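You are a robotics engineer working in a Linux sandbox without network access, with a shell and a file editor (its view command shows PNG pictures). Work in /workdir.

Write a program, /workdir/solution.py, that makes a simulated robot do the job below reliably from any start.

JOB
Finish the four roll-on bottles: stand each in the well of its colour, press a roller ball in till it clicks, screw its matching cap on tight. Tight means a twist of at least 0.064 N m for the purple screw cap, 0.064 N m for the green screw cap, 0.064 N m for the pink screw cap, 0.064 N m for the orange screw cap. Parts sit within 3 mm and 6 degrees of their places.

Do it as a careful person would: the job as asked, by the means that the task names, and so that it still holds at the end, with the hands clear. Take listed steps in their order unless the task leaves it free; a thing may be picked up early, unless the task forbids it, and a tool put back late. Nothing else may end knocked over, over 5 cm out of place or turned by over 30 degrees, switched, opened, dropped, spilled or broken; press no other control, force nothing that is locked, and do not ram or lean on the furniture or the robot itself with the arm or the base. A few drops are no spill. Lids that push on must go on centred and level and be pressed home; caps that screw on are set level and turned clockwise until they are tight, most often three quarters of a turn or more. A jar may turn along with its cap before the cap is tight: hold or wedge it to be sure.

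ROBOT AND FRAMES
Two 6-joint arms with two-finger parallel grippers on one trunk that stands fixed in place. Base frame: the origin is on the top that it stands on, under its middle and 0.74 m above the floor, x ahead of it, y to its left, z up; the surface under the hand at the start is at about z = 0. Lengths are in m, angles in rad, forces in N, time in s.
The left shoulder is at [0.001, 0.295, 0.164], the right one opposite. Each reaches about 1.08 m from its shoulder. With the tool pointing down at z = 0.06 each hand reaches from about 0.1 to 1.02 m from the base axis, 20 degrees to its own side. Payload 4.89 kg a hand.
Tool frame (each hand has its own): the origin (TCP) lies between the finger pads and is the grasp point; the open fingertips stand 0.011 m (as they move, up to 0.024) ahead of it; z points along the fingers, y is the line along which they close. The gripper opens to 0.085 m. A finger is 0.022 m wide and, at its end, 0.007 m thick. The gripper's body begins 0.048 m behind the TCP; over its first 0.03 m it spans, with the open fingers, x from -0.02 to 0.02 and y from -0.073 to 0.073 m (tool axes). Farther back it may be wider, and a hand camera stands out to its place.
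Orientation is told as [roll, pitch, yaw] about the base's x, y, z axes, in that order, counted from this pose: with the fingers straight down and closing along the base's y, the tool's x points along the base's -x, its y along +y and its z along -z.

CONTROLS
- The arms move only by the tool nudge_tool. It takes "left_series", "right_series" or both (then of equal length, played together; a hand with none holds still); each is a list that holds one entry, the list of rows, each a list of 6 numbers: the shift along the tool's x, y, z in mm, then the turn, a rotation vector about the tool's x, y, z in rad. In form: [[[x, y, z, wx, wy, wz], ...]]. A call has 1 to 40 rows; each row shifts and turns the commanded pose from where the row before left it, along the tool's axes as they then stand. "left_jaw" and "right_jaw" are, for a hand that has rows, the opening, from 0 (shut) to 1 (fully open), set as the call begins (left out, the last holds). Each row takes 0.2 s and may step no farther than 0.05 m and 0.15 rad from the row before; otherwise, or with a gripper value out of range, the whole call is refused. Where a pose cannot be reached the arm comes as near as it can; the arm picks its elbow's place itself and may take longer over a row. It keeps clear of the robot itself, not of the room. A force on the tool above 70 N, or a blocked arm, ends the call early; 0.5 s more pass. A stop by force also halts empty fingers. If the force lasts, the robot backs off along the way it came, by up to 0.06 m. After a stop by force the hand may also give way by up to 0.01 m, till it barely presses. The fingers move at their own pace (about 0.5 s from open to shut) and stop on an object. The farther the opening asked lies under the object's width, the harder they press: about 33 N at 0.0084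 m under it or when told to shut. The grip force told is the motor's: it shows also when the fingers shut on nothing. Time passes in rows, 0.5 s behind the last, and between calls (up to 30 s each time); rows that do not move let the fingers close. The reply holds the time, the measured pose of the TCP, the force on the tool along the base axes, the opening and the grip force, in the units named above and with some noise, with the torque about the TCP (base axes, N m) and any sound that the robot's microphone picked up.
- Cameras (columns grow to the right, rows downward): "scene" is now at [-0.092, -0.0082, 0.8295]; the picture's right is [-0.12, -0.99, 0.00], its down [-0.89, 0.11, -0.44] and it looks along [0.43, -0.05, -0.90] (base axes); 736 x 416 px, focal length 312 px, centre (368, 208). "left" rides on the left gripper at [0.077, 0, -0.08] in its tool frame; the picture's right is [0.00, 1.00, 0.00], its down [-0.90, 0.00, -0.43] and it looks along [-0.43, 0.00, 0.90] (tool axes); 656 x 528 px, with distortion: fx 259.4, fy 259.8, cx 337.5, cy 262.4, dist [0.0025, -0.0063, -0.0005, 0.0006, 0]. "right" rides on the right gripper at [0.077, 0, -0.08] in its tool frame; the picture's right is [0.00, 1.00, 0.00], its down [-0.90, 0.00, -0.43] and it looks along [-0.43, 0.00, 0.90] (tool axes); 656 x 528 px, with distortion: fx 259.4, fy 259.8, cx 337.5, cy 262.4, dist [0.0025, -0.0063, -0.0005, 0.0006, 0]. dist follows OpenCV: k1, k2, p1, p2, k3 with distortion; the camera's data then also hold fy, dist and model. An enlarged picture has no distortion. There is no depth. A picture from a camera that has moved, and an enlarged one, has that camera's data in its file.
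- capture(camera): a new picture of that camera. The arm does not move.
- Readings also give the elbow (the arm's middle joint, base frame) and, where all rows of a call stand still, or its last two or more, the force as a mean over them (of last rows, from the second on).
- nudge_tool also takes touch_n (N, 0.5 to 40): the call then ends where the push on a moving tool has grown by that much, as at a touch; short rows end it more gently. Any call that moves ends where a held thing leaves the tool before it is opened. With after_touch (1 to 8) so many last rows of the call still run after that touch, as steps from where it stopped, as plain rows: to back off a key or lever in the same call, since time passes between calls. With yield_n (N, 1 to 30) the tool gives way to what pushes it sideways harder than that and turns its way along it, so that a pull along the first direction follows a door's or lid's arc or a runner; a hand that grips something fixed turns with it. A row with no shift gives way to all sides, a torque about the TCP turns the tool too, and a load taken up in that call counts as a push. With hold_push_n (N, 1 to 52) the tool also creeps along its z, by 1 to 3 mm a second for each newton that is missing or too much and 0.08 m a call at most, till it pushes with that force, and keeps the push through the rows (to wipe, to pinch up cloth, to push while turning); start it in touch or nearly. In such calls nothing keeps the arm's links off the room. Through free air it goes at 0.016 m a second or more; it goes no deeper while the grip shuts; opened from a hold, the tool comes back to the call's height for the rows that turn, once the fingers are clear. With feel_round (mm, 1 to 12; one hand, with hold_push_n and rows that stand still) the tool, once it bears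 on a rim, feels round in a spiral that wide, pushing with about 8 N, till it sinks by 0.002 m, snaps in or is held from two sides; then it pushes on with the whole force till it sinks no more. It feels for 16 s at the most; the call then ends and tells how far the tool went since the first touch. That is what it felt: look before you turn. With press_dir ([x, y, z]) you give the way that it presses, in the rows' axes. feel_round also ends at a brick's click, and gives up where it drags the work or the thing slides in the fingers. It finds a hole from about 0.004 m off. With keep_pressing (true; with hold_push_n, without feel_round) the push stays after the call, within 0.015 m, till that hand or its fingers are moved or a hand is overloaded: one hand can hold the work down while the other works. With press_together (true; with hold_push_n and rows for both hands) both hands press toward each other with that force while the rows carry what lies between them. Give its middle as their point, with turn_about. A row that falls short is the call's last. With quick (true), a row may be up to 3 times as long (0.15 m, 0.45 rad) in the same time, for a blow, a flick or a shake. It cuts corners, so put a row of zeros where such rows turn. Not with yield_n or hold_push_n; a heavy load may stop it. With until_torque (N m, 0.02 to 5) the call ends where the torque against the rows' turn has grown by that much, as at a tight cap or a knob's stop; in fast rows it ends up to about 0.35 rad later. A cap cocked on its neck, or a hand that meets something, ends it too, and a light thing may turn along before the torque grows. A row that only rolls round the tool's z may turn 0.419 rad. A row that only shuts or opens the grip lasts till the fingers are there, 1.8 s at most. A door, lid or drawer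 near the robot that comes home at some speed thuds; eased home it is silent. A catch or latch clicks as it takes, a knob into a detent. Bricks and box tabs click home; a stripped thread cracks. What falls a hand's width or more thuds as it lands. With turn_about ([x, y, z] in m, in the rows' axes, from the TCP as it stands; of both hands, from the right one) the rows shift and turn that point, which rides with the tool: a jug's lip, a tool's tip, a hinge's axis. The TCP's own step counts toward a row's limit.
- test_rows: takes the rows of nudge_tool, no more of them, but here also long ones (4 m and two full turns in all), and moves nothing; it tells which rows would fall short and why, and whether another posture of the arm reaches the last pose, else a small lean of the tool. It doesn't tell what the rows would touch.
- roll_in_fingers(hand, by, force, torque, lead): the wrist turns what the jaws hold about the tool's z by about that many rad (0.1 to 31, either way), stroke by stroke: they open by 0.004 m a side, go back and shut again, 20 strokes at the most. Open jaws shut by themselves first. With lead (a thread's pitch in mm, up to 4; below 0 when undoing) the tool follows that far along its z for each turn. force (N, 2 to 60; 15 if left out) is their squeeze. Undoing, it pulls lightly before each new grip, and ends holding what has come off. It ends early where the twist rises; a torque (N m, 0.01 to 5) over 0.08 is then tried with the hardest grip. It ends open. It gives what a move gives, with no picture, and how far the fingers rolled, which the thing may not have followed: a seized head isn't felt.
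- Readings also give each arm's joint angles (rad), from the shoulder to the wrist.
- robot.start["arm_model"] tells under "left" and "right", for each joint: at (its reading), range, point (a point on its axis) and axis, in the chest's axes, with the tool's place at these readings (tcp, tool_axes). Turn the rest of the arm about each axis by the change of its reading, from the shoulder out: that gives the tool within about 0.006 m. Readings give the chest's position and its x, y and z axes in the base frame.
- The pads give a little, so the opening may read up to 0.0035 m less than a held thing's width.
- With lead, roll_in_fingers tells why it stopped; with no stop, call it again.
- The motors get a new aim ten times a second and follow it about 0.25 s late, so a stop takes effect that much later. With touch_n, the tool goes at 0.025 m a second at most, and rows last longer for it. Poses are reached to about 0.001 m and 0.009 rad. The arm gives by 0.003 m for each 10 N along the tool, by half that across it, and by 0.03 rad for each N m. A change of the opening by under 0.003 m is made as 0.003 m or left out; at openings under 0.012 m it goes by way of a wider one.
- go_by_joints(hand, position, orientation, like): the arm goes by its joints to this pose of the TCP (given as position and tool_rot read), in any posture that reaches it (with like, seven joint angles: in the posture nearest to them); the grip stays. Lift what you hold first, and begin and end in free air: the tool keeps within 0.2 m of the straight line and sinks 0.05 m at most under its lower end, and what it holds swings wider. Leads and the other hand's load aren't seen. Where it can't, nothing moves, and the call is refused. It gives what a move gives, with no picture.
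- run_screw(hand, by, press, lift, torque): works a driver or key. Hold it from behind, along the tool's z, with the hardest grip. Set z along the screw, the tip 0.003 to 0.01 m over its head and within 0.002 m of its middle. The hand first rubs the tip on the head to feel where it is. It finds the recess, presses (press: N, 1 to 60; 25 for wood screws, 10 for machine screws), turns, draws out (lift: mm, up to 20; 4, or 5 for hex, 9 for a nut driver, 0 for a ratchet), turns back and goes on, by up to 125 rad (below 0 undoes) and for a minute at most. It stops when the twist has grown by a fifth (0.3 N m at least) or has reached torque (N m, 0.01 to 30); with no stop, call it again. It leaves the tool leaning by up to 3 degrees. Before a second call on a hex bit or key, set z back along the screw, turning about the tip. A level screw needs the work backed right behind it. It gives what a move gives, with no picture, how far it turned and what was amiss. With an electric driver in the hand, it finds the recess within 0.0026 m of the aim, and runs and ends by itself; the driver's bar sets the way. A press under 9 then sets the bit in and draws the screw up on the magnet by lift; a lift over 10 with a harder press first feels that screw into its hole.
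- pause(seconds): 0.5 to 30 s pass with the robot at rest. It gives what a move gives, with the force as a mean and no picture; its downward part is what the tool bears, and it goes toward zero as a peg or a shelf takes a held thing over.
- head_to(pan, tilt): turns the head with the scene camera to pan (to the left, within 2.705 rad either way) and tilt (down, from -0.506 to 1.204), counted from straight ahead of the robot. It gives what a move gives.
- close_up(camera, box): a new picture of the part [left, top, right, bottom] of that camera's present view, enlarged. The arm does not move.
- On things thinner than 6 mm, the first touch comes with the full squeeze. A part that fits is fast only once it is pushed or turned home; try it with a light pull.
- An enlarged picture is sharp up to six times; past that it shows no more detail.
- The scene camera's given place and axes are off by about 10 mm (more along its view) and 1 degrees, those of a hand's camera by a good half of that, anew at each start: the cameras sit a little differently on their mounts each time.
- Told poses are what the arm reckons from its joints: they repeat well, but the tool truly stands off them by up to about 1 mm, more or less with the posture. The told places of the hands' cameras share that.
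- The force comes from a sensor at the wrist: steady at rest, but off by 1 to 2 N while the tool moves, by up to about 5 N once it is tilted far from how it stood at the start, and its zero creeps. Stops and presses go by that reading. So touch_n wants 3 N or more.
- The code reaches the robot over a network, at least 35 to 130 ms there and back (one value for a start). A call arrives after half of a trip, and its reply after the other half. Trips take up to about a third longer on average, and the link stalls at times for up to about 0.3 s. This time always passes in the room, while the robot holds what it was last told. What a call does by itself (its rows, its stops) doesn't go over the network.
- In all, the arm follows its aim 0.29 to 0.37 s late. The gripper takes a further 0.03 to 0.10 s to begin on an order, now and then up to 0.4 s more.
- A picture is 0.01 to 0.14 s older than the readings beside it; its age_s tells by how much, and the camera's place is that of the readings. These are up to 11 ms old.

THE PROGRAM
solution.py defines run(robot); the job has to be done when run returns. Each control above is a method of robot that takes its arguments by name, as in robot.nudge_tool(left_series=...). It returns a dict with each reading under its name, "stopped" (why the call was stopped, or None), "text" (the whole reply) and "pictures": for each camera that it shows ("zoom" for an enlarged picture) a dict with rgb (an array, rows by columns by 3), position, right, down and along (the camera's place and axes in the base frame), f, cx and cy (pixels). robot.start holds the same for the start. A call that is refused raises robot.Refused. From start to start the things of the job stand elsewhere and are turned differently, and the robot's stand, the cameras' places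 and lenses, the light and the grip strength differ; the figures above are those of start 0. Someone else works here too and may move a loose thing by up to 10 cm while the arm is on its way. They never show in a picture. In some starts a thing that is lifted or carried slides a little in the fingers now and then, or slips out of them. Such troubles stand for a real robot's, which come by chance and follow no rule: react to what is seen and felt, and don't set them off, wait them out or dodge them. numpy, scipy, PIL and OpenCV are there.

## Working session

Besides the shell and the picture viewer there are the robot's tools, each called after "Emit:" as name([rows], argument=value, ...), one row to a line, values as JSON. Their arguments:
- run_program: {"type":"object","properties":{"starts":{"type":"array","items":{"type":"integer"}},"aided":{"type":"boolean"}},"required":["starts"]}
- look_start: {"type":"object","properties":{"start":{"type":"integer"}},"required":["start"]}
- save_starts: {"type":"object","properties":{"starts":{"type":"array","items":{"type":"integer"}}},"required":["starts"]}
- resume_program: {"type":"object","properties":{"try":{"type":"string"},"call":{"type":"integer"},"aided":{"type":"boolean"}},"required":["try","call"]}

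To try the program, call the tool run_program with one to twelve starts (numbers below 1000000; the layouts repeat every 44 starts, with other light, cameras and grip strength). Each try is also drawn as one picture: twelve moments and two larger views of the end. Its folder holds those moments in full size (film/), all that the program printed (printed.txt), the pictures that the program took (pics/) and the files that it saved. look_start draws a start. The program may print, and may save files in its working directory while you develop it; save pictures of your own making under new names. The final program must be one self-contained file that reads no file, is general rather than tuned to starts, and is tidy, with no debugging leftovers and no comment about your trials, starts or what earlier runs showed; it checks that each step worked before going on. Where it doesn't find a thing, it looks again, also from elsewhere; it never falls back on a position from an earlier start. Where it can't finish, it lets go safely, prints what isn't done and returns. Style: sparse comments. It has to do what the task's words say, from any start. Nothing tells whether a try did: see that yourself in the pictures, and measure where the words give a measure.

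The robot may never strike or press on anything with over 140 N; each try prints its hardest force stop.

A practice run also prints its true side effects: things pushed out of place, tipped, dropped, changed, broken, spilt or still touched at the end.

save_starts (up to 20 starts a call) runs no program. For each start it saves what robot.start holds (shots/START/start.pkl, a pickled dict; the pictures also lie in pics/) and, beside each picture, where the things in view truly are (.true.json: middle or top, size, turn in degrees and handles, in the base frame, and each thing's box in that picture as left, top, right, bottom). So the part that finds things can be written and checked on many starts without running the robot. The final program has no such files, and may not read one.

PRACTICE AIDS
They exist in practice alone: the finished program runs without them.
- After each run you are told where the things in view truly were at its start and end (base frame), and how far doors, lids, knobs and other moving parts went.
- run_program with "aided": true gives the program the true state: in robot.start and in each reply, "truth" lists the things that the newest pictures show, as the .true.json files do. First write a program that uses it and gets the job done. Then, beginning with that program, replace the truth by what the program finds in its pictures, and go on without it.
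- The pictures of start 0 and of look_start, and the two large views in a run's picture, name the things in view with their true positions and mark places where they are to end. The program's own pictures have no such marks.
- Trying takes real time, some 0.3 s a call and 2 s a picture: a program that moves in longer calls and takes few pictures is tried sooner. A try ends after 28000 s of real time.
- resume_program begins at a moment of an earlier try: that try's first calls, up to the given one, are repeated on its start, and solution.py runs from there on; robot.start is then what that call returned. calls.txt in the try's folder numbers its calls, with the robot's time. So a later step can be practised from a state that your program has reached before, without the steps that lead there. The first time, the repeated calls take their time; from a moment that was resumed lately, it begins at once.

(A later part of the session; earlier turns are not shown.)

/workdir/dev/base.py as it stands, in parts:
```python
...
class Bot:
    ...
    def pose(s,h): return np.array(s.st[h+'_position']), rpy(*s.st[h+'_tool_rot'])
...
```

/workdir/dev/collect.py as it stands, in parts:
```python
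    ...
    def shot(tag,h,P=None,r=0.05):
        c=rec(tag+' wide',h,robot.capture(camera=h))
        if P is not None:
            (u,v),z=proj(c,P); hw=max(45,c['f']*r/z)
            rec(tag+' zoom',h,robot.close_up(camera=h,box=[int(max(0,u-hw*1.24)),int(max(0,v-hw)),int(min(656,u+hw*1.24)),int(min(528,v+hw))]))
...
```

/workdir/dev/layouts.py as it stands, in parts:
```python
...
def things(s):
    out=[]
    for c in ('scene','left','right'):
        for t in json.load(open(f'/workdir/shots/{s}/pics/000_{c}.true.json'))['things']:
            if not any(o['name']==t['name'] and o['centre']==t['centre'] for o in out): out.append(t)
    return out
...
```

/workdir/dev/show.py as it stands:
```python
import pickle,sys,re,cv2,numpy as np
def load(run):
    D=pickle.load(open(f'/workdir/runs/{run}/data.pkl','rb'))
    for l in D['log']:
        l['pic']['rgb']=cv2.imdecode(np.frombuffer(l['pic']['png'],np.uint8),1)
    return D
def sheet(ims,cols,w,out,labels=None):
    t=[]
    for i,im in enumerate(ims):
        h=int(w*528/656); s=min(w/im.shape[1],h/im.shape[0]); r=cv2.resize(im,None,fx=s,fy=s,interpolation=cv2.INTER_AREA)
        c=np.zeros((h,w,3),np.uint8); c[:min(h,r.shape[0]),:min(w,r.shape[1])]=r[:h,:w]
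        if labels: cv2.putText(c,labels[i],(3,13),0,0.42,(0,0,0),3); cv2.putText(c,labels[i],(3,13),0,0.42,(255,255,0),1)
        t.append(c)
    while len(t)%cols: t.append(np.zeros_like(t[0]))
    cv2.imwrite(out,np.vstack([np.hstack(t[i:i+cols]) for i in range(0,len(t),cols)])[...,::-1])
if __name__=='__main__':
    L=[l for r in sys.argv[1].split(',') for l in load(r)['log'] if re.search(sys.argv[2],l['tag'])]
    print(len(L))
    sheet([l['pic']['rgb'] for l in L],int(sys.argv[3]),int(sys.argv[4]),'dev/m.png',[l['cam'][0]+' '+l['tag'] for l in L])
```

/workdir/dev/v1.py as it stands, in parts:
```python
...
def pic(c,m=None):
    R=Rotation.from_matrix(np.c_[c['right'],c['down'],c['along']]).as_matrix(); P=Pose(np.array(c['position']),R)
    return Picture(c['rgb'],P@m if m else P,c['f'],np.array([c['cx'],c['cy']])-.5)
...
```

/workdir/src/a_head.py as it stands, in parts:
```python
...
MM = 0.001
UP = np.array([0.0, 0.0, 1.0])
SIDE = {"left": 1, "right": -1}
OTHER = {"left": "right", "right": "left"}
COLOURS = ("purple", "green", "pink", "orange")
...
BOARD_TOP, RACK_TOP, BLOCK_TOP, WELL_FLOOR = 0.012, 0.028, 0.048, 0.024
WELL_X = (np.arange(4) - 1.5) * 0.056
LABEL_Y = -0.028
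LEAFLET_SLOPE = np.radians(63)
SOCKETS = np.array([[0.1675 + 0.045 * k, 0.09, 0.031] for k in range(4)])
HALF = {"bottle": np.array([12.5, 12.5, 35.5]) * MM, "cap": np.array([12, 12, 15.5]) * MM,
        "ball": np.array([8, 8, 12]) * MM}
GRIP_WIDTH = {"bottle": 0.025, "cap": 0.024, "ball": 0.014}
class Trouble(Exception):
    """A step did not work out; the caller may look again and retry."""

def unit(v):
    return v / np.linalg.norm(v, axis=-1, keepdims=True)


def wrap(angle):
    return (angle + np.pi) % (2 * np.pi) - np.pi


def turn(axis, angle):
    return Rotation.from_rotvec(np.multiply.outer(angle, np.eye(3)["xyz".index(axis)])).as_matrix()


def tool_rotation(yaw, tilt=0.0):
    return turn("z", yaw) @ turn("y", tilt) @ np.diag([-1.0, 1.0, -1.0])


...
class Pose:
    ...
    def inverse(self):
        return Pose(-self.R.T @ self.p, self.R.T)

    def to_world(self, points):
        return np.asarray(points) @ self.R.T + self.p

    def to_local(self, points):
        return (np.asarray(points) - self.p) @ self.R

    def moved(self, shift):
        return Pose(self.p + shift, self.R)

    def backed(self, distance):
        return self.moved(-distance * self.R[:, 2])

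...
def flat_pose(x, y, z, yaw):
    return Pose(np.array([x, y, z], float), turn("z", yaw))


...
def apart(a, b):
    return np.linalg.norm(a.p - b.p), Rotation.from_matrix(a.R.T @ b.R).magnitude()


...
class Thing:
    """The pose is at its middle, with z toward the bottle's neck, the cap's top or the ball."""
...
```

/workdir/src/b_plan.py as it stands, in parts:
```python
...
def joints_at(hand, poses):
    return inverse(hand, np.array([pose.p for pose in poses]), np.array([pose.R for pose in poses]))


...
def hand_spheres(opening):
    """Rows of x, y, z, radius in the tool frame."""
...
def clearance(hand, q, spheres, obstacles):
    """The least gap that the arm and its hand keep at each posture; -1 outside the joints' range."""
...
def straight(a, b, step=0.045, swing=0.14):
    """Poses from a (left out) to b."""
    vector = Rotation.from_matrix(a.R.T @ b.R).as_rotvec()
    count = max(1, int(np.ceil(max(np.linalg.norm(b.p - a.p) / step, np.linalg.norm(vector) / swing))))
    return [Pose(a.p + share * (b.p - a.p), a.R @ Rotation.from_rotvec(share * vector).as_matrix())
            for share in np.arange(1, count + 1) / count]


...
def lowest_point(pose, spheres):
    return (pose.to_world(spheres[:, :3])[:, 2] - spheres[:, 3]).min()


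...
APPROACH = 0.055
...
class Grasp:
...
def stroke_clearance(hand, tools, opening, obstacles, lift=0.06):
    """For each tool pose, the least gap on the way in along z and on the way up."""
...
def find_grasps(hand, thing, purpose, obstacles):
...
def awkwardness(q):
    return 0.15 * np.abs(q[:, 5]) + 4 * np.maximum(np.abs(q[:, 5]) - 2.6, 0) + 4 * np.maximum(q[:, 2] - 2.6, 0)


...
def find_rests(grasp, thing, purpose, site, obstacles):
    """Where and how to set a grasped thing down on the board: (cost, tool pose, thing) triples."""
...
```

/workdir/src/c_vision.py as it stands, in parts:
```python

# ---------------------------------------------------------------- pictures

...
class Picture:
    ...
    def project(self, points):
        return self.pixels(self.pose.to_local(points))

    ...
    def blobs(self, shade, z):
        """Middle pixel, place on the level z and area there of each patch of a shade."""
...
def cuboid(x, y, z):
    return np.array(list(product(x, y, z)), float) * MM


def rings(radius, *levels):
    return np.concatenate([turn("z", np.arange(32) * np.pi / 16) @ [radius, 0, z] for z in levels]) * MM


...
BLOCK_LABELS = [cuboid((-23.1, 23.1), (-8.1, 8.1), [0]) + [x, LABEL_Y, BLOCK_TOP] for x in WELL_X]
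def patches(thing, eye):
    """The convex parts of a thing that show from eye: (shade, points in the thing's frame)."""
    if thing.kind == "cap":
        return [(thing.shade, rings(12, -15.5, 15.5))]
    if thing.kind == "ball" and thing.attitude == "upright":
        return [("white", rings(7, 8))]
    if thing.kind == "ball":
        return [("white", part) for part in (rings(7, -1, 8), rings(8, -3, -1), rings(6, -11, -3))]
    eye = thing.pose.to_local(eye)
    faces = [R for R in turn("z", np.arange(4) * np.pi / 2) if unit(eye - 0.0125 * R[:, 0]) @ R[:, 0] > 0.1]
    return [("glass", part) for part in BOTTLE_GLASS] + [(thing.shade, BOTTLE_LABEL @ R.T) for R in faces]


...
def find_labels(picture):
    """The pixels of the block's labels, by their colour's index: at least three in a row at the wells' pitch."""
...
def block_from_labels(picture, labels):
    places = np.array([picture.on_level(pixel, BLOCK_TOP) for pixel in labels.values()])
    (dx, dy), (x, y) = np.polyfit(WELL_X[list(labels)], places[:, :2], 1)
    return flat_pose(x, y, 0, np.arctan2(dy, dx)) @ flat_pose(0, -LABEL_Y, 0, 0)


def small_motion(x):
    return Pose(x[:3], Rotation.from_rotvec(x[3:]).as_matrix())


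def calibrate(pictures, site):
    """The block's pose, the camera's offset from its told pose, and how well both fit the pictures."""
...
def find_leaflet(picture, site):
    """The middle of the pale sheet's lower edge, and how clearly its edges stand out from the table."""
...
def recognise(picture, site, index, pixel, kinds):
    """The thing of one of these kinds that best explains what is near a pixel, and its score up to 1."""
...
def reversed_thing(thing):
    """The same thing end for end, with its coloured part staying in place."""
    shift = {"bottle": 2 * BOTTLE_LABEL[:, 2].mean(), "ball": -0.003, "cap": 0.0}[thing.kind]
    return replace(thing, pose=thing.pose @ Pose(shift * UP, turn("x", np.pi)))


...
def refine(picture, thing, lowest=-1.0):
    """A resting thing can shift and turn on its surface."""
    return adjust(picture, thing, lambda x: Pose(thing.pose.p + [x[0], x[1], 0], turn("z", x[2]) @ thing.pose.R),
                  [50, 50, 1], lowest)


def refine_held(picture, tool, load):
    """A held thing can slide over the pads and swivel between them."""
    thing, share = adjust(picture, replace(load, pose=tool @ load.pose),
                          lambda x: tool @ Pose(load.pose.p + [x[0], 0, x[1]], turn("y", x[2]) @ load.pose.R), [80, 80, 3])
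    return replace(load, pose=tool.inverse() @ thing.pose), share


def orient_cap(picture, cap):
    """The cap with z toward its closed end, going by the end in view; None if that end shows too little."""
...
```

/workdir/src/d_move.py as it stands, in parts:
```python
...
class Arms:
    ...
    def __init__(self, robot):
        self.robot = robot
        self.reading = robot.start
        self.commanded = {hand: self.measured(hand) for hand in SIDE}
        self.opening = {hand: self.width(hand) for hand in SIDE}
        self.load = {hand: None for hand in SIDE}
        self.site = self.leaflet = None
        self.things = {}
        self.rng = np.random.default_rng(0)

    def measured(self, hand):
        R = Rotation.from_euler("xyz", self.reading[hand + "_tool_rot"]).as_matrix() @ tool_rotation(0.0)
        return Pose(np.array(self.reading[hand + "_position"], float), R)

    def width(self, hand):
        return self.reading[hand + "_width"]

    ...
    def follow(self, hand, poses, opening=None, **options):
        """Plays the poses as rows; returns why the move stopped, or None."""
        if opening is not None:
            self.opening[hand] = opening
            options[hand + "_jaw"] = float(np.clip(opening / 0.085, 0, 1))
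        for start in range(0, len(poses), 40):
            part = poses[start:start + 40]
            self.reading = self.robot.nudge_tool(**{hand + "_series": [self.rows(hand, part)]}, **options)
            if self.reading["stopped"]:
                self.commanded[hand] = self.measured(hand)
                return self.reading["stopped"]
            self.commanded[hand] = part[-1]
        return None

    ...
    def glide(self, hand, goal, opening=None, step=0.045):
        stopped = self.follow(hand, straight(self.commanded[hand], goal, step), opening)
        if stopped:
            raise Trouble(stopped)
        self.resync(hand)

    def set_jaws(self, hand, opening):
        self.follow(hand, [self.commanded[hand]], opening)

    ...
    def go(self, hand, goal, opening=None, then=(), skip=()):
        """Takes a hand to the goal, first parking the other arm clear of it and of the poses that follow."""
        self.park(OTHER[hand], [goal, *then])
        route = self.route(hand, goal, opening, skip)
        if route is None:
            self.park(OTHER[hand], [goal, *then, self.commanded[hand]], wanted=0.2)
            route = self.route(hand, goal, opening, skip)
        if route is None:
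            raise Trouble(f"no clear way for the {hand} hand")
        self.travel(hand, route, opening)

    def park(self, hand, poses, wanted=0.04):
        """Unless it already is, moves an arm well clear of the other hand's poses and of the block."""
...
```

```bash
cd /workdir; python3 - <<'EOF'
s=open('src/c_vision.py').read()
s=s.replace('''    if thing.kind == "ball" and thing.attitude == "upright":
        return [("white", rings(7, 8))]
    if thing.kind == "ball":
        return [("white", part) for part in (rings(7, -1, 8), rings(8, -3, -1), rings(6, -11, -3))]
''','''    if thing.kind == "ball":
        parts = [rings(7, 8)] if thing.attitude == "upright" else [rings(7, -1, 8), rings(8, -3, -1), rings(6, -11, -3)]
        return [("white", part) for part in parts] + [("glass", np.r_[rings(4.5, 8), rings(2.5, 11.2)])]
''')
open('src/c_vision.py','w').write(s)
EOF
python3 dev/v1.py | grep ball
cat > src/e_look.py <<'EOF'

# ---------------------------------------------------------------- looking

def around(point, radius):
    return point + cuboid((-1, 1), (-1, 1), (-1, 1)) / MM * radius


def as_picture(shot):
    R = Rotation.from_matrix(np.c_[shot["right"], shot["down"], shot["along"]]).as_matrix()
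    return Picture(shot["rgb"], Pose(np.array(shot["position"], float), R), shot["f"], np.array([shot["cx"], shot["cy"]]) - 0.5)


class Eyes(Arms):
    """Finds the block, the leaflet and the loose things, and keeps their places up to date."""

    def __init__(self, robot):
        super().__init__(robot)
        self.lens = {camera: as_picture(shot) for camera, shot in robot.start["pictures"].items()}
        self.mount = {hand: self.measured(hand).inverse() @ self.lens[hand].pose for hand in SIDE}
        self.offset = {camera: small_motion(np.zeros(6)) for camera in self.lens}
        self.block = {}
        self.fitted = set()
        self.last_place = {}

    def look(self, camera, points=None):
        """An undistorted picture that just holds the points, or the camera's whole view."""
        view = self.lens[camera]
        if camera in SIDE:
            view = replace(view, pose=self.measured(camera) @ self.mount[camera] @ self.offset[camera])
        size = np.array(view.rgb.shape[1::-1])
        low, high = (0 * size, size) if points is None else np.clip(np.percentile(view.project(points), [0, 100], 0), 0, size)
        half = size / 2 * max(((high - low) / size).max(), 1 / 6)
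        middle = np.clip((low + high) / 2, half, size - half)
        reply = self.robot.close_up(camera=camera, box=[int(round(v)) for v in (*(middle - half), *(middle + half))])
        picture = as_picture(reply["pictures"]["zoom"])
        return replace(picture, pose=picture.pose @ self.offset[camera])

    def take_view(self, hand, target, yaws, distances, aheads=(0.2,), aside=0.0, margin=0.015):
        """Brings a hand's camera to where it sees the target clear of the fingers; False if there is no such place."""
        views = []
        for distance, tilt, yaw, ahead in product(distances, (0, 0.3, -0.3, 0.6), yaws, aheads):
            R = tool_rotation(yaw, tilt)
            ray = unit(np.array([-np.tan(ahead), np.tan(aside), 1]))
            views.append(Pose(target - R @ (distance * ray + self.mount[hand].p), R))
        spheres = self.spheres(hand)
        gaps = clearance(hand, joints_at(hand, views), spheres, self.obstacles(hand))
        for view in [view for view, gap in zip(views, gaps) if gap > margin and lowest_point(view, spheres) > 0.095][:3]:
            try:
                self.go(hand, view)
                return True
            except NoWay:
                continue
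        return False

    def find_block(self):
        region = cuboid((100, 450), (-270, 290), [48])
        for attempt in range(4):
            for camera, points in (("scene", region), ("scene", None), ("left", None), ("right", None)):
                picture = self.look(camera, points)
                labels = find_labels(picture)
                if labels:
                    self.site = block_from_labels(picture, labels)
                    return
            for hand in SIDE:
                self.glide(hand, self.commanded[hand].moved([-0.02, 0.03 * SIDE[hand], 0.05]))
        raise Trouble("the block with the wells was not found")

    def measure_block(self, hand):
        """Views of the block from four sides give its place for this arm and the true seat of its camera."""
        facing, side = self.site.yaw + np.pi / 2, SIDE[hand]
        middle = self.site.to_world([0, LABEL_Y, BLOCK_TOP])
        for distance in (0.25, 0.29, 0.33):
            self.offset[hand] = small_motion(np.zeros(6))
            pictures = []
            for yaw, aside in ((0, 0.45), (-1.1, 0.3), (0, -0.4), (1.0, -0.3)):
                yaws = facing + side * yaw * np.array([1, 0.7, 0.4])
                if self.take_view(hand, middle, yaws, (distance, distance + 0.05), (0.15, 0.0), -side * aside, 0.035):
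                    pictures.append(self.look(hand, self.site.to_world(cuboid((-140, 140), (-65, 10), [48]))))
            pictures = [picture for picture in pictures if find_labels(picture)]
            if len(pictures) >= 3:
                block, self.offset[hand], share = calibrate(pictures, self.site)
                if share > 0.7:
                    self.block[hand] = self.site = block
                    return
        raise Trouble(f"the {hand} camera could not measure the block")

    def measure_leaflet(self):
        facing = self.site.yaw + np.pi / 2
        for hand, distance in product(SIDE, (0.33, 0.4)):
            if self.take_view(hand, self.site.to_world([0, 0.19, 0]), [facing], [distance], (0.42, 0.52)):
                leaflet, contrast = find_leaflet(self.look(hand), self.block[hand])
                if contrast > 0.3:
                    self.leaflet = leaflet
                    return

    def is_explained(self, picture, pixel, shade):
        """Whether a pixel shows something that is already known to have that shade."""
        hulls = [thing.pose.to_world(cuboid(*np.outer(HALF[thing.kind] / MM + 2, [-1, 1])))
                 for thing in self.things.values() if thing.shade == shade or shade == "white"]
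        hulls += [self.site.to_world(label) for label, colour in zip(BLOCK_LABELS, COLOURS) if shade in (colour, "white")]
        if self.leaflet:
            sheet = self.leaflet @ Pose(np.zeros(3), turn("x", LEAFLET_SLOPE))
            hulls.append(sheet.to_world(cuboid((-213, 213), (-3, 200), [0])))
        return any(cv2.pointPolygonTest(cv2.convexHull(picture.project(hull).astype(np.float32)), tuple(pixel), True) > -1
                   for hull in hulls)

    def note(self, picture, thing):
        """Records a thing. Which end of a cap is open has to be seen, now or in an earlier picture."""
        known = self.things.get(thing.key)
        if thing.kind == "cap":
            oriented = orient_cap(picture, thing)
            same = known and known.ends_known and np.linalg.norm(known.pose.p - thing.pose.p) < 0.02
            agreement = known.pose.R[:, 2] @ thing.pose.R[:, 2] if same else 0
            if oriented is None and abs(agreement) > 0.85:
                oriented = thing if agreement > 0 else reversed_thing(thing)
            thing = oriented or replace(thing, ends_known=False)
        self.things[thing.key] = thing
        self.last_place[thing.key] = thing.pose.p

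    def identify(self, hand, place, index, kinds):
        """Takes a close look at a place; returns the thing that is recognised there, or None."""
        picture = self.look(hand, around(place, 0.022 if kinds == ["ball"] else 0.04))
        thing, score = recognise(picture, self.block[hand], index, picture.project(place), kinds)
        if score < 0.72 or thing.key in self.fitted:
            return None
        self.note(picture, thing)
        return self.things[thing.key]

    def scan(self, hand, ball=None):
        """Notes the bottles and caps in the hand camera's view that are new or have moved, and a lost ball."""
        overview = self.look(hand)
        wanted = [(colour, index, ["bottle", "cap"]) for index, colour in enumerate(COLOURS) if ("cap", index) not in self.fitted]
        for shade, index, kinds in wanted + ([] if ball is None else [("white", ball, ["ball"])]):
            looks = 0
            for pixel, place, area in sorted(overview.blobs(shade, 0.03), key=lambda blob: abs(np.log(blob[2] / 5e-4))):
                x, y, _ = self.site.to_local(place)
                on_table = abs(x) < 0.64 and -0.38 < y < 0.42 and np.linalg.norm(place - overview.pose.p) < 0.65
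                if on_table and 7e-5 < area < 4e-3 and looks < 4 and not self.is_explained(overview, pixel, shade):
                    self.identify(hand, place, index, kinds)
                    looks += 1

    def search(self, keys):
        """Looks over the table, place by place, till these things are found."""
        spots = [(-0.25, 0), (0.22, 0), (0, -0.15), (0, 0.1)] + list(product((-0.45, -0.2, 0.2, 0.45), (-0.2, 0.2)))
        spots = [self.site.to_world([x, y, 0]) for x, y in spots]
        if keys[0] in self.last_place:
            last = self.last_place[keys[0]] * [1, 1, 0]
            spots = [last, last] + sorted(spots, key=lambda spot: np.linalg.norm(spot - last))
        facing = self.site.yaw + np.pi / 2
        for count, spot in enumerate(spots * 2):
            missing = [key for key in keys if key not in self.things]
            if not missing:
                return
            yaws = facing + np.roll([0, 1.0, -1.0, 2.0, -2.0], 0 if keys[1:] and count < 4 else -count)
            for hand in sorted(SIDE, key=lambda hand: -SIDE[hand] * spot[1]):
                if self.take_view(hand, spot, yaws, (0.38, 0.32, 0.26)):
                    self.scan(hand, next((index for kind, index in missing if kind == "ball"), None))
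                    break

    def locate(self, key):
        """The thing with that key, after looking for it and for its open end if need be."""
        self.search([key])
        thing = self.things.get(key)
        if thing is None:
            raise Missing("it was not found")
        heading = np.arctan2(thing.pose.R[1, 2], thing.pose.R[0, 2])
        for hand, swerve in product(sorted(SIDE, key=lambda hand: -SIDE[hand] * thing.pose.p[1]), (0, 0.6, -0.6)):
            if thing.ends_known:
                break
            yaws = sorted(heading + swerve + np.array([0, np.pi]), key=lambda yaw: -np.cos(yaw))
            if self.take_view(hand, thing.pose.p, yaws, (0.24, 0.3), (0.55,)):
                thing = self.check(hand, thing)
        return thing

    def check(self, hand, thing):
        """The thing as the hand's camera sees it now; it is forgotten if it has left its place."""
        kinds = ["ball"] if thing.kind == "ball" else ["bottle", "cap"]
        seen = self.identify(hand, thing.pose.p, thing.index, kinds)
        if seen is None or seen.key != thing.key:
            del self.things[thing.key]
            self.scan(hand)
            raise Trouble("it is no longer where it was")
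        return seen
EOF
cat > src/f_job.py <<'EOF'

# ---------------------------------------------------------------- the job

SEATED = {"bottle": 0.0595, "ball": 0.098, "cap": 0.098}       # height of each part's middle once it is fitted
HOVER = {"bottle": 0.04, "ball": 0.03, "cap": 0.045}
CAP_ON_NECK = 0.104
TIGHT_TWIST = 0.1


@dataclass
class Plan:
    grasp: Grasp
    purpose: str
    cost: float


class Job(Eyes):
    def run(self):
        self.find_block()
        for hand in SIDE:
            self.measure_block(hand)
        self.measure_leaflet()
        for index, socket in enumerate(SOCKETS):
            self.things["ball", index] = Thing("ball", index, self.site @ flat_pose(*socket, 0))
        self.search(list(product(("bottle", "cap"), range(4))))
        before = None
        for kind in SEATED:
            for _ in range(2):
                waiting = [(kind, index) for index in range(4) if before is None or (before, index) in self.fitted]
                for key in sorted(set(waiting) - self.fitted, key=self.urgency):
                    self.bring_home(key)
            before = kind

    def urgency(self, key):
        """Standing things go first: they are the likeliest to be in the way."""
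        return key not in self.things or self.things[key].attitude != "upright", key

    def bring_home(self, key):
        setbacks = 0
        for _ in range(12):
            try:
                if self.advance(self.locate(key)):
                    self.fitted.add(key)
                    return
            except Trouble as trouble:
                print(f"{Thing(*key, None).name}: {trouble}")
                self.empty_hands()
                setbacks += 1
                if isinstance(trouble, Missing) or setbacks > 5:
                    return

    def advance(self, thing):
        """Fits a standing thing, or else stands it up or moves it to a better place. True once it is fitted."""
        plan, thing = self.reach_for(thing)
        hand = plan.grasp.hand
        self.pick(plan.grasp, thing)
        if plan.purpose != "seat":
            self.put_down(hand, plan.purpose)
            return False
        {"bottle": self.stand_bottle, "ball": self.press_ball, "cap": self.screw_cap}[thing.kind](hand)
        return True

    # ------------------------------------------------------------ choosing a grasp

    def seat_pose(self, hand, kind, index):
        if kind == "bottle":
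            return self.block[hand] @ flat_pose(WELL_X[index], 0, SEATED[kind], 0)
        bottle = self.things["bottle", index].pose
        return flat_pose(*bottle.p[:2], self.block[hand].p[2] + SEATED[kind], bottle.yaw)

    def seat_tools(self, hand, load, start):
        """Tool poses that hold the load in its seat, with their costs, the best first."""
        count = 4 if load.kind == "bottle" else 12
        seat = self.seat_pose(hand, load.kind, load.index)
        tools = [seat @ Pose(np.zeros(3), R) @ load.pose.inverse() for R in turn("z", np.arange(count) * 2 * np.pi / count)]
        obstacles = self.obstacles(hand, [(kind, load.index) for kind in SEATED if kind == load.kind or (kind, load.index) in self.fitted])
        gaps, q = stroke_clearance(hand, tools, GRIP_WIDTH[load.kind] + 0.012, obstacles)
        costs = awkwardness(q) + 0.3 * np.abs(q - joints_at(hand, [start])).max(-1) + 250 * np.maximum(0.008 - gaps, 0)
        return sorted([(cost, tool) for cost, tool, gap in zip(costs, tools, gaps) if gap > 0.0015], key=lambda pair: pair[0])

    def choose(self, thing):
        """The best way to take a thing, whichever hand it needs."""
        for purpose in ("seat" if thing.attitude == "upright" else "tip", "shift"):
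            plans = []
            for hand in SIDE:
                obstacles = self.obstacles(hand, [thing.key])
                grasps = find_grasps(hand, thing, purpose, obstacles)
                for grasp in grasps:
                    distance, angle = apart(self.commanded[hand], grasp.tool.backed(APPROACH))
                    grasp.cost += 1.5 * distance + 0.15 * angle - 1.5 * (distance < 0.012 and angle < 0.2)
                    grasp.cost += 3 * sum(hand == other and max(apart(grasp.tool, tool)) < 0.1 for other, tool in self.failed)
                for grasp in sorted(grasps, key=lambda grasp: grasp.cost)[:6]:
                    if purpose == "seat":
                        ends = self.seat_tools(hand, replace(thing, pose=grasp.tool.inverse() @ thing.pose), grasp.tool)
                    else:
                        ends = find_rests(grasp, thing, purpose, self.site, obstacles)
                    if ends:
                        plans.append(Plan(grasp, purpose, grasp.cost + 0.3 * ends[0][0]))
                        break
            if plans:
                return min(plans, key=lambda plan: plan.cost)
        raise Missing("neither hand can get at it")

    def reach_for(self, thing):
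        """Brings a hand in front of the thing, and goes by what it sees from there."""
        self.failed = []
        looked_from = None
        for _ in range(10):
            plan = self.choose(thing)
            hand, hover = plan.grasp.hand, plan.grasp.tool.backed(APPROACH)
            distance, angle = apart(self.commanded[hand], hover)
            if looked_from == hand and distance < 0.012 and angle < 0.2:
                self.glide(hand, hover, plan.grasp.opening)
                return plan, thing
            try:
                self.go(hand, hover, plan.grasp.opening, then=[plan.grasp.tool])
            except NoWay:
                self.failed.append((hand, plan.grasp.tool))
                continue
            self.check(hand, thing)
            self.scan(hand)
            thing = self.things[thing.key]
            looked_from = hand
            if not thing.ends_known:
                thing, looked_from = self.locate(thing.key), None
        raise Trouble("no way to it was found")

    # ------------------------------------------------------------ taking and leaving

    def feel(self, hand, goal, force, step=0.002):
        """Moves straight toward the goal; True if the hand met something first."""
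        stopped = self.follow(hand, straight(self.commanded[hand], goal, step), touch_n=force)
        if stopped:
            self.check_grip(hand)
        return bool(stopped)

    def check_grip(self, hand):
        if self.load[hand] and not self.is_holding(hand):
            raise Trouble("it slipped out of the fingers")

    def is_holding(self, hand):
        return -0.0038 < self.width(hand) - self.grip_width < 0.002

    def pick(self, grasp, thing):
        hand, hover = grasp.hand, self.commanded[grasp.hand]
        self.grip_width = grasp.width
        touched = self.feel(hand, grasp.tool, 7, 0.005)
        if not touched:
            self.set_jaws(hand, 0.0)
        if touched or not self.is_holding(hand):
            self.set_jaws(hand, grasp.opening)
            self.glide(hand, hover, step=0.015)
            raise Trouble("the fingers did not close round it")
        self.opening[hand] = self.width(hand)
        held = Pose(self.measured(hand).to_local(thing.pose.p) * [1, 0, 1], grasp.tool.R.T @ thing.pose.R)
        self.load[hand] = replace(self.things.pop(thing.key), pose=held)
        self.glide(hand, self.commanded[hand].moved(0.06 * UP), step=0.015)
        self.check_grip(hand)

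    def let_go(self, hand, spare=0.014):
        """Opens, notes where the load now is, and backs away."""
        load = self.load[hand]
        self.things[load.key] = replace(load, pose=self.measured(hand) @ load.pose)
        self.last_place[load.key] = self.things[load.key].pose.p
        self.load[hand] = None
        self.set_jaws(hand, self.grip_width + spare)
        self.glide(hand, self.commanded[hand].backed(APPROACH), step=0.015)

    def put_down(self, hand, purpose):
        load, tool = self.load[hand], self.commanded[hand]
        obstacles = self.obstacles(hand)
        rests = find_rests(Grasp(hand, tool, self.grip_width, 0, 0), replace(load, pose=tool @ load.pose), purpose, self.site, obstacles)

        def next_cost(thing):
            following = "seat" if thing.attitude == "upright" else "tip"
            return min([grasp.cost for other in SIDE for grasp in find_grasps(other, thing, following, self.obstacles(other))[:1]], default=20)

        for _, rest, _ in sorted(rests[:24:3], key=lambda rest: rest[0] + next_cost(rest[2])):
            try:
                self.go(hand, rest.moved(0.05 * UP), then=[rest])
            except NoWay:
                continue
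            self.check_grip(hand)
            self.glide(hand, rest.moved(0.014 * UP), step=0.015)
            self.feel(hand, rest.moved(-0.006 * UP), 4)
            return self.let_go(hand)
        raise Trouble("there is no room to set it down")

    def empty_hands(self):
        for hand, load in self.load.items():
            if load and self.is_holding(hand):
                try:
                    self.put_down(hand, "shift")
                except Trouble as trouble:
                    print(f"{load.name}: {trouble}")
            if self.load[hand]:
                self.last_place[load.key] = self.measured(hand).p
                self.load[hand] = None
                self.set_jaws(hand, 0.05)

    # ------------------------------------------------------------ fitting

    def see_bottle(self, hand, index):
        """Measures a bottle in its well."""
        well = self.seat_pose(hand, "bottle", index)
        bottle, share = refine(self.look(hand, around(well.p + 0.01 * UP, 0.025)), Thing("bottle", index, well),
                               BLOCK_TOP - SEATED["bottle"] + 0.004)
        distance, angle = apart(bottle.pose, well)
        if share < 0.55 or distance > 0.003 or angle > 0.12:
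            return False
        self.things[bottle.key] = bottle
        return True

    def line_up(self, hand):
        """Holds the load above its seat, going by how it lies in the fingers now. Returns the tool's seated pose."""
        load = self.load[hand]
        for _, tool in self.seat_tools(hand, load, self.commanded[hand])[:4]:
            try:
                self.go(hand, tool.moved((HOVER[load.kind] + 0.02) * UP), then=[tool])
                break
            except NoWay:
                continue
        else:
            raise Trouble("there is no way to its well")
        self.check_grip(hand)
        now = self.measured(hand)
        seen, share = refine_held(self.look(hand, around(now.to_world(load.pose.p), HALF[load.kind][2] + 0.004)), now, load)
        distance, angle = apart(seen.pose, load.pose)
        if share > 0.55 and (distance > 0.0015 or angle > 0.05):
            self.load[hand] = seen
        if load.kind != "bottle":
            self.see_bottle(hand, load.index)
        seat = self.seat_pose(hand, load.kind, load.index)
        tool = Pose(seat.p, (tool @ load.pose).R) @ self.load[hand].pose.inverse()
        self.glide(hand, tool.moved((HOVER[load.kind] - 0.01) * UP), step=0.015)
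        return tool

    def lower(self, hand, tool, expected, force):
        """Lowers the load till it bears; returns how far above its seat it then is."""
        above = self.commanded[hand]
        self.feel(hand, tool.moved(-0.005 * UP), force)
        height = self.measured(hand).p[2] - tool.p[2]
        if height > expected:
            self.glide(hand, above.moved(0.03 * UP), step=0.015)
            raise Trouble("it met the rim of its seat")
        return height

    def stand_bottle(self, hand):
        index = self.load[hand].index
        self.lower(hand, self.line_up(hand), 0.004, 9)
        self.let_go(hand, 0.012)
        if not self.see_bottle(hand, index):
            raise Trouble("it does not stand in its well")

    def press_ball(self, hand):
        tool = self.line_up(hand)
        self.lower(hand, tool, 0.006, 6)
        for force in (22, 35, 50):
            self.follow(hand, [self.commanded[hand]] * 6, hold_push_n=force)
            self.commanded[hand] = self.measured(hand)
            if "snap" in self.heard:
                break
        self.let_go(hand)

    def longest_stroke(self, hand, tool):
        """The yaw at which the hand's longest free clockwise turn about the cap begins, and its length."""
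        yaws = -np.arange(128) * np.pi / 32
        poses = [Pose(tool.p, tool_rotation(yaw)) for yaw in yaws]
        q = joints_at(hand, poses)
        gaps = clearance(hand, q, hand_spheres(0.036), self.obstacles(hand, self.stack))
        runs = [0]
        for gap in gaps[::-1]:
            runs.append(runs[-1] + 1 if gap > 0.004 else 0)
        first = int(np.argmax(runs[::-1]))
        return yaws[first], (max(runs) - 1) * np.pi / 32

    def roll(self, hand, angle, step, lead=0.0, **options):
        count = max(1, int(np.ceil(abs(angle) / step)))
        shares = np.arange(1, count + 1) / count * angle
        poses = [self.commanded[hand] @ Pose(lead * share * UP, turn("z", share)) for share in shares]
        return self.follow(hand, poses + poses[-1:] * options.pop("rest", 0), **options)

    def screw_cap(self, hand):
        index = self.load[hand].index
        self.stack = [(kind, index) for kind in SEATED]
        self.lower(hand, self.line_up(hand), CAP_ON_NECK - SEATED["cap"] + 0.004, 4)
        seat = self.seat_pose(hand, "cap", index)
        self.things["cap", index], self.load[hand] = Thing("cap", index, seat), None
        centre = seat.p + 0.023 * UP
        start, length = self.longest_stroke(hand, Pose(centre, None))
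        self.park(OTHER[hand], [Pose(centre, tool_rotation(yaw)) for yaw in np.arange(6)])
        tight = False
        for stroke in range(5):
            self.set_jaws(hand, 0.036)
            yaw = wrap(self.commanded[hand].yaw + np.pi)
            self.glide(hand, Pose(centre - 0.0015 * min(stroke, 2) * UP, tool_rotation(yaw)))
            self.roll(hand, -((start - yaw + 0.2) % (2 * np.pi) - 0.2), 0.4)
            self.set_jaws(hand, 0.0)
            if self.roll(hand, length - 0.35, 0.25, 0.00045, until_torque=0.12):
                self.roll(hand, 0.3, 0.1, rest=2)
                tight = self.reading[hand + "_ft_torque"][2] > TIGHT_TWIST
                if tight:
                    break
        self.set_jaws(hand, 0.036)
        self.glide(hand, self.commanded[hand].backed(APPROACH), step=0.015)
        if not tight:
            raise Trouble("it did not come tight")


def run(robot):
    job = Job(robot)
    try:
        job.run()
    except Trouble as trouble:
        print(trouble)
    for kind, index in product(SEATED, range(4)):
        if (kind, index) not in job.fitted:
            print(f"Not done: the {COLOURS[index]} bottle's {kind}")
EOF
python3 - <<'EOF'
h=open('/workdir/src/a_head.py').read()
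h=h.replace('''def unit(v):''','''class NoWay(Trouble):
    """No clear path leads to a pose."""


class Missing(Trouble):
    """Trying again at once would not help."""


def unit(v):''')
open('/workdir/src/a_head.py','w').write(h)
d=open('/workdir/src/d_move.py').read()
d=d.replace('raise Trouble(f"no clear way','raise NoWay(f"no clear way')
d=d.replace('''        self.things = {}
''','''        self.things = {}
        self.heard = ""
''')
d=d.replace('''            if self.reading["stopped"]:
''','''            self.heard += "".join(line for line in self.reading["text"].splitlines() if line.startswith("heard"))
            if self.reading["stopped"]:
''')
open('/workdir/src/d_move.py','w').write(d)
j=open('/workdir/src/f_job.py').read()
j=j.replace('''        tool = self.line_up(hand)
        self.lower(hand, tool, 0.006, 6)''','''        tool = self.line_up(hand)
        self.heard = ""
        self.lower(hand, tool, 0.006, 6)''')
open('/workdir/src/f_job.py','w').write(j)
EOF
```

```text
    look ball 1 zoom ball upright 0 [-1.8   0.46  0.77] 0.83  0.2
    hover ball 1 zoom ball upright 0 [-1.17  0.31  0.77] 0.85  0.2
    look ball 1 zoom ball upright 0 [ 0.67  0.05 -0.07] 0.84  0.19
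    hover ball 1 zoom ball upright 0 [ 0.72 -0.29 -0.07] 0.84  0.2
    look ball 1 zoom ball upright 0 [ 3.11  4.29 -5.88] 0.74  0.18
    hover ball 1 zoom ball upright 0 [-0.05 -0.38  1.12] 0.85  0.34
```

```bash
cd /workdir; cat > dev/wrap.py <<'EOF'

import pickle as _pk, time as _time, traceback as _tb
_out = open('log.txt', 'w'); _S = dict(truth=[], t=0, n=0, shot=None); _recs = open('recs.pkl', 'wb')
_IDX = {'lav':0,'pur':0,'min':1,'gre':1,'ros':2,'pin':2,'ora':3}
np.set_printoptions(suppress=True, precision=1, linewidth=200)
def _say(*a): print(f"{_S['t']:6.1f} #{_S['n']}", *a, file=_out, flush=True)
_print = print
def print(*a, **k):
    if 'file' not in k: _say('PRINT', *a)
    _print(*a, **k)
class _Robot:
    def __init__(s, r): s._r = r; s.start = r.start; s.Refused = r.Refused
    def __getattr__(s, name):
        def call(**k):
            o = getattr(s._r, name)(**k); _S['n'] += 1; _S['t'] = o.get('t', _S['t'])
            if name == 'close_up': _S['truth'] = o.get('truth', [])
            if name == 'test_rows' and 'fall short' in o['text']: _say('  test_rows', o['text'][:150])
            if name not in ('close_up', 'test_rows'):
                h = 'left' if 'left_series' in k else 'right'
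                extra = [l[:90] for l in o['text'].split('\n') if not l.startswith(('left', 'right', 'chest', 'head', 't:'))]
                opts = {a: b for a, b in k.items() if 'series' not in a}
                if extra or set(opts) - {'left_jaw', 'right_jaw'} or _S.get('loud'):
                    _say('   ', h[0], len(k.get(h + '_series', [[]])[0]), opts, np.array(o[h + '_position']) * 1000, 'F', o[h + '_force'], 'Tz', o[h + '_ft_torque'][2], 'w', o[h + '_width'], extra)
            return o
        return call
def _true(thing):
    c = [t for t in _S['truth'] if (thing.kind == 'ball' and 'ball' in t['name']) or (thing.kind != 'ball' and {'bottle': 'oil b', 'cap': 'screw'}[thing.kind] in t['name'] and _IDX[t['name'][:3]] == thing.index)]
    if not c: return 'no truth'
    t = min(c, key=lambda t: np.linalg.norm(thing.pose.p - t['centre']))
    return f"err {(thing.pose.p - t['centre']) / MM} tilt {t['tilt']}"
def _rec(tag, picture, **k):
    _pk.dump(dict(tag=tag, n=_S['n'], png=cv2.imencode('.png', picture.rgb)[1].tobytes(), pose=(picture.pose.p, picture.pose.R), f=picture.f, centre=picture.centre, truth=_S['truth'], **k), _recs); _recs.flush()
def _t(thing): return None if thing is None else (thing.kind, thing.index, thing.pose.p, thing.pose.R)
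def _patch(owner, name, after=None, before=None):
    old = owner[name] if isinstance(owner, dict) else getattr(owner, name)
    def new(*a, **k):
        if before: before(*a, **k)
        t = _time.process_time(); r = old(*a, **k); _S['dt'] = _time.process_time() - t
        if after: after(r, *a, **k)
        return r
    owner.__setitem__(name, new) if isinstance(owner, dict) else setattr(owner, name, new)
_G = globals()
def _a(r, picture, site, index, pixel, kinds):
    _say('  see', r[0] and (r[0].name, r[0].attitude), round(r[1], 2), _true(r[0]) if r[0] else ''); _rec('see', picture, site=(site.p, site.R), index=index, pixel=pixel, kinds=kinds, thing=_t(r[0]), score=r[1])
_patch(_G, 'recognise', _a)
def _a(r, picture, tool, load):
    d = load.pose.inverse() @ r[0].pose
    _say('  held', load.name, 'shift', (r[0].pose.p - load.pose.p) / MM, 'deg', np.degrees(apart(r[0].pose, load.pose)[1]).round(1), 'share', round(r[1], 2), 'prior', _true(replace(load, pose=tool @ load.pose)), 'fit', _true(replace(load, pose=tool @ r[0].pose)))
    _rec('held', picture, tool=(tool.p, tool.R), load=_t(load), thing=_t(replace(load, pose=tool @ r[0].pose)), score=r[1])
_patch(_G, 'refine_held', _a)
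def _a(r, picture, thing, lowest=-1):
    if lowest > -1: _say('  seated', thing.name, (r[0].pose.p - thing.pose.p) / MM, np.degrees(apart(r[0].pose, thing.pose)[1]).round(1), round(r[1], 2), _true(r[0])); _rec('seated', picture, prior=_t(thing), thing=_t(r[0]), score=r[1])
_patch(_G, 'refine', _a)
def _a(r, pictures, site):
    _say('calibrate', len(pictures), r[0].p / MM, np.degrees(r[0].yaw).round(2), r[1].p / MM, np.degrees(Rotation.from_matrix(r[1].R).as_rotvec()), round(r[2], 2))
    for p in pictures: _rec('cal', p, site=(site.p, site.R))
_patch(_G, 'calibrate', _a)
def _a(r, picture, site):
    T = [t for t in _S['truth'] if 'leaflet' in t['name']]; e = ''
    if T: e = (flat_pose(*T[0]['centre'][:2], 0, np.radians(T[0]['yaw'])) @ flat_pose(0, -0.0965, 0, 0)).inverse() @ r[0]; e = (e.p / MM, np.degrees(e.yaw).round(1))
    _say('leaflet', round(r[1], 2), e); _rec('leaflet', picture, site=(site.p, site.R))
_patch(_G, 'find_leaflet', _a)
_patch(Eyes, 'look', lambda r, s, camera, points=None: _rec('wide', r, camera=camera, site=s.site and (s.site.p, s.site.R)) if points is None else None)
_patch(Eyes, 'take_view', lambda r, s, hand, target, *a, **k: _say('  view', hand, r, s.site.to_local(target) / MM))
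_patch(Job, 'choose', lambda r, s, thing: _say('  plan', thing.name, thing.attitude, r.purpose, r.grasp.hand, 'cost', round(r.cost, 1), 'down', r.grasp.tool.R[2, 2].round(2), 'cpu', round(_S['dt'], 1)))
_patch(Arms, 'route', lambda r, s, hand, goal, *a, **k: _say('  NO ROUTE', hand, goal.p / MM, round(_S['dt'], 1)) if r is None else None)
for _n in ('bring_home', 'put_down', 'stand_bottle', 'press_ball', 'screw_cap', 'search', 'empty_hands'):
    _patch(Job, _n, before=lambda s, *a, _n=_n, **k: _say(_n, *a) if _n != 'search' or any(key not in s.things for key in a[0]) else None)
_patch(Job, 'lower', lambda r, s, *a: _say('  lowered to', round(r / MM, 1)))
_run = run
def run(robot):
    t = _time.time()
    try: _run(_Robot(robot))
    except Exception: _say(_tb.format_exc()); _print(_tb.format_exc()[-900:])
    _say('END real', round(_time.time() - t)); _print('t', _S['t'], 'calls', _S['n'], 'real', round(_time.time() - t))
EOF
cat > dev/build.sh <<'EOF'
#!/bin/bash
# usage: build.sh [dev] [extra file]
cd /workdir
python3 - "$@" <<'PY'
import sys
parts=[open(f'src/{n}.py').read().strip('\n') for n in ('a_head','b_plan','c_vision','d_move','e_look','f_job')]
s='\n\n\n'.join(parts)+'\n'
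open('/workdir/dev/clean.py','w').write(s)
if len(sys.argv)>1: s+=open('dev/wrap.py').read()
for f in sys.argv[2:]: s+=open(f).read()
open('solution.py','w').write(s)
PY
python3 -c "import ast;ast.parse(open('/workdir/solution.py').read())" && (python3 -m pyflakes dev/clean.py 2>/dev/null; wc -l dev/clean.py)
EOF
chmod +x dev/build.sh; dev/build.sh dev
```

```text
1476 dev/clean.py
```

Emit:
run_program(starts=[0,1], aided=true)

```text
start 0: the program ran to its end; ended at 1039 s after 1038 calls; force stops 0; side effects: none; picture: runs/019_start0/film.png
truly, at the start (base frame, m): lavender oil bottle middle [0.419, 0.008, 0.048], turned 155.0 degrees; mint oil bottle middle [0.16, 0.242, 0.048], turned -170.0 degrees; rose oil bottle middle [0.189, 0.057, 0.048], turned -145.0 degrees; orange oil bottle middle [0.183, 0.112, 0.048], turned 33.0 degrees; roller ball middle [0.424, -0.173, 0.031], turned -75.0 degrees; purple screw cap middle [0.322, -0.36, 0.024], turned -87.0 degrees; roller ball middle [0.436, -0.216, 0.031], turned -75.0 degrees; green screw cap middle [0.248, -0.125, 0.024], turned 116.0 degrees; roller ball middle [0.447, -0.26, 0.031], turned -75.0 degrees; pink screw cap middle [0.413, -0.298, 0.024], turned -82.0 degrees; roller ball middle [0.459, -0.303, 0.031], turned -75.0 degrees; orange screw cap middle [0.366, -0.037, 0.024], turned 137.0 degrees; roll-on bottle leaflet middle [0.576, 0.033, 0.133], turned -72.0 degrees; capping block middle [0.294, -0.034, 0.03], turned -75.0 degrees; grey work board middle [0.313, -0.029, 0.014], turned -75.0 degrees
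truly, at the end (base frame, m): lavender oil bottle middle [0.294, 0.151, 0.025], turned -157.0 degrees; mint oil bottle middle [0.185, 0.193, 0.025], turned -146.0 degrees; rose oil bottle middle [0.357, -0.279, 0.025], turned 31.0 degrees; orange oil bottle middle [0.291, -0.265, 0.025], turned -150.0 degrees; roller ball middle [0.424, -0.173, 0.031], turned -75.0 degrees; purple screw cap middle [0.319, -0.361, 0.024], turned -165.0 degrees; roller ball middle [0.436, -0.216, 0.031], turned -75.0 degrees; green screw cap middle [0.245, -0.126, 0.024], turned -161.0 degrees; roller ball middle [0.447, -0.26, 0.031], turned -75.0 degrees; pink screw cap middle [0.412, -0.301, 0.024], turned -127.0 degrees; roller ball middle [0.459, -0.303, 0.031], turned -75.0 degrees; orange screw cap middle [0.363, -0.037, 0.024], turned -176.0 degrees; capping block middle [0.294, -0.034, 0.03], turned -75.0 degrees; grey work board middle [0.313, -0.029, 0.014], turned -75.0 degrees; roll-on bottle leaflet middle [0.576, 0.033, 0.133], turned -72.0 degrees
at
purple bottle: it met the rim of its seat
purple bottle: it is no longer where it was
purple bottle: it is no longer where it was
purple bottle: it is no longer where it was
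purple bottle: it is no longer where it was
green bottle: it is no longer where it was
green bottle: the fingers did not close round it
green bottle: the fingers did not close round it
green bottle: the fingers did not close round it
green bottle: the fingers did not close round it
green bottle: the fingers did not close round it
pink bottle: it is no longer where it was
pink bottle: it met the rim of its seat
pink bottle: it met the rim of its seat
pink bottle: it met the rim of its seat
pink bottle: it met the rim of its seat
pink bottle: it met the rim of its seat
orange bottle: it met the rim of its seat
orange bottle: it met the rim of its seat
orange bottle: it met the rim of its seat
orange bottle: it met the rim of its seat
orange bottle: it met the rim of its seat
orange bottle: it met the rim of its seat
green bottle: the fingers did not close round it
green bottle: the fingers did not close round it
green bottle: the fingers did not close round it
green bottle: the fingers did not close round it
green bottle: the fingers did not close round it
green bottle: the fingers did not close round it
pink bottle: it met the rim of its seat
pink bottle: it met the rim of its seat
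pink bottle: it met the rim of its seat
pink bottle: it met the rim of its seat
pink bottle: it met the rim of its seat
pink bottle: it met the rim of its seat
orange bottle: it met the rim of its seat
orange bottle: it met the rim of its seat
orange bottle: it met the rim of its seat
orange bottle: it met the rim of its seat
orange bottle: it met the rim of its seat
orange bottle: it is no longer where it was
purple bottle: it is no longer where it was
purple bottle: it is no longer where it was
purple bottle: it is no longer where it was
purple bottle: it is no longer where it was
purple bottle: it is no longer where it was
purple bottle: it is no longer where it was
Not done: the purple bottle's bottle
Not done: the green bottle's bottle
Not done: the pink bottle's bottle
Not done: the orange bottle's bottle
Not done: the purple bottle's ball
Not done: the green bottle's ball
Not done: the pink bottle's ball
Not done: the orange bottle's ball
Not done: the purple bottle's cap
Not done: the green bottle's cap
Not done: the pink bottle's cap
Not done: the orange bottle's cap
t 1035.7 calls 1038 real 2391

start 1: the program ran to its end; ended at 1089 s after 1373 calls; force stops 0; side effects: none; picture: runs/019_start1/film.png
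truly, at the start (base frame, m): lavender oil bottle middle [0.228, 0.389, 0.013], turned 161.0 degrees; mint oil bottle middle [0.377, -0.019, 0.048], turned 79.0 degrees; rose oil bottle middle [0.382, 0.389, 0.013], turned 180.0 degrees; orange oil bottle middle [0.125, 0.192, 0.013], turned 33.0 degrees; roller ball middle [0.369, -0.188, 0.031], turned -94.0 degrees; purple screw cap middle [0.176, -0.218, 0.024], turned 48.0 degrees; roller ball middle [0.366, -0.233, 0.031], turned -94.0 degrees; green screw cap middle [0.367, -0.426, 0.012], turned 78.0 degrees; roller ball middle [0.363, -0.278, 0.031], turned -94.0 degrees; pink screw cap middle [0.284, -0.198, 0.024], turned 16.0 degrees; roller ball middle [0.359, -0.322, 0.031], turned -94.0 degrees; orange screw cap middle [0.415, -0.11, 0.024], turned 36.0 degrees; roll-on bottle leaflet middle [0.576, -0.065, 0.133], turned -90.0 degrees; capping block middle [0.291, -0.014, 0.03], turned -94.0 degrees; grey work board middle [0.311, -0.016, 0.014], turned -94.0 degrees
truly, at the end (base frame, m): lavender oil bottle middle [0.227, 0.386, 0.013], turned 165.0 degrees; mint oil bottle middle [0.293, 0.013, 0.06], turned 86.0 degrees; rose oil bottle middle [0.325, 0.195, 0.048], turned 90.0 degrees; orange oil bottle middle [0.263, -0.286, 0.048], turned -30.0 degrees; roller ball middle [0.293, 0.013, 0.098], turned -98.0 degrees; purple screw cap middle [0.176, -0.218, 0.024], turned 48.0 degrees; roller ball middle [0.366, -0.233, 0.031], turned -94.0 degrees; green screw cap middle [0.367, -0.426, 0.012], turned 78.0 degrees; roller ball middle [0.363, -0.278, 0.031], turned -94.0 degrees; pink screw cap middle [0.284, -0.198, 0.024], turned 16.0 degrees; roller ball middle [0.36, -0.323, 0.031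], turned -94.0 degrees; orange screw cap middle [0.415, -0.11, 0.024], turned 36.0 degrees; grey work board middle [0.311, -0.016, 0.014], turned -94.0 degrees; capping block middle [0.291, -0.015, 0.03], turned -94.0 degrees; roll-on bottle leaflet middle [0.576, -0.065, 0.133], turned -90.0 degrees
e: no way to it was found
purple bottle: no way to it was found
purple bottle: no way to it was found
purple bottle: no way to it was found
pink bottle: stopped in row 1 (left hand): the held thing left the tool; the commanded pose is now the measured one
pink bottle: it met the rim of its seat
pink bottle: it met the rim of its seat
pink bottle: it met the rim of its seat
pink bottle: it met the rim of its seat
pink bottle: it met the rim of its seat
orange bottle: it met the rim of its seat
orange bottle: it met the rim of its seat
orange bottle: it met the rim of its seat
orange bottle: it met the rim of its seat
orange bottle: it met the rim of its seat
orange bottle: it met the rim of its seat
pink bottle: it met the rim of its seat
pink bottle: it met the rim of its seat
pink bottle: it met the rim of its seat
pink bottle: it met the rim of its seat
pink bottle: it met the rim of its seat
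pink bottle: it met the rim of its seat
orange bottle: it met the rim of its seat
orange bottle: it met the rim of its seat
orange bottle: it met the rim of its seat
orange bottle: it met the rim of its seat
orange bottle: it met the rim of its seat
orange bottle: it met the rim of its seat
purple bottle: the left arm fell short of its goal
purple bottle: the left arm fell short of its goal
purple bottle: the left arm fell short of its goal
purple bottle: the left arm fell short of its goal
purple bottle: it is no longer where it was
purple bottle: it is no longer where it was
purple bottle: it is no longer where it was
purple bottle: it is no longer where it was
roller ball: it is no longer where it was
roller ball: the left arm fell short of its goal
roller ball: it is no longer where it was
roller ball: it is no longer where it was
roller ball: it is no longer where it was
roller ball: it is no longer where it was
roller ball: it is no longer where it was
roller ball: it is no longer where it was
roller ball: it is no longer where it was
roller ball: it is no longer where it was
roller ball: it is no longer where it was
roller ball: it is no longer where it was
Not done: the purple bottle's bottle
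Not done: the pink bottle's bottle
Not done: the orange bottle's bottle
Not done: the purple bottle's ball
Not done: the green bottle's ball
Not done: the pink bottle's ball
Not done: the orange bottle's ball
Not done: the purple bottle's cap
Not done: the green bottle's cap
Not done: the pink bottle's cap
Not done: the orange bottle's cap
t 1087.4 calls 1373 real 2496
```

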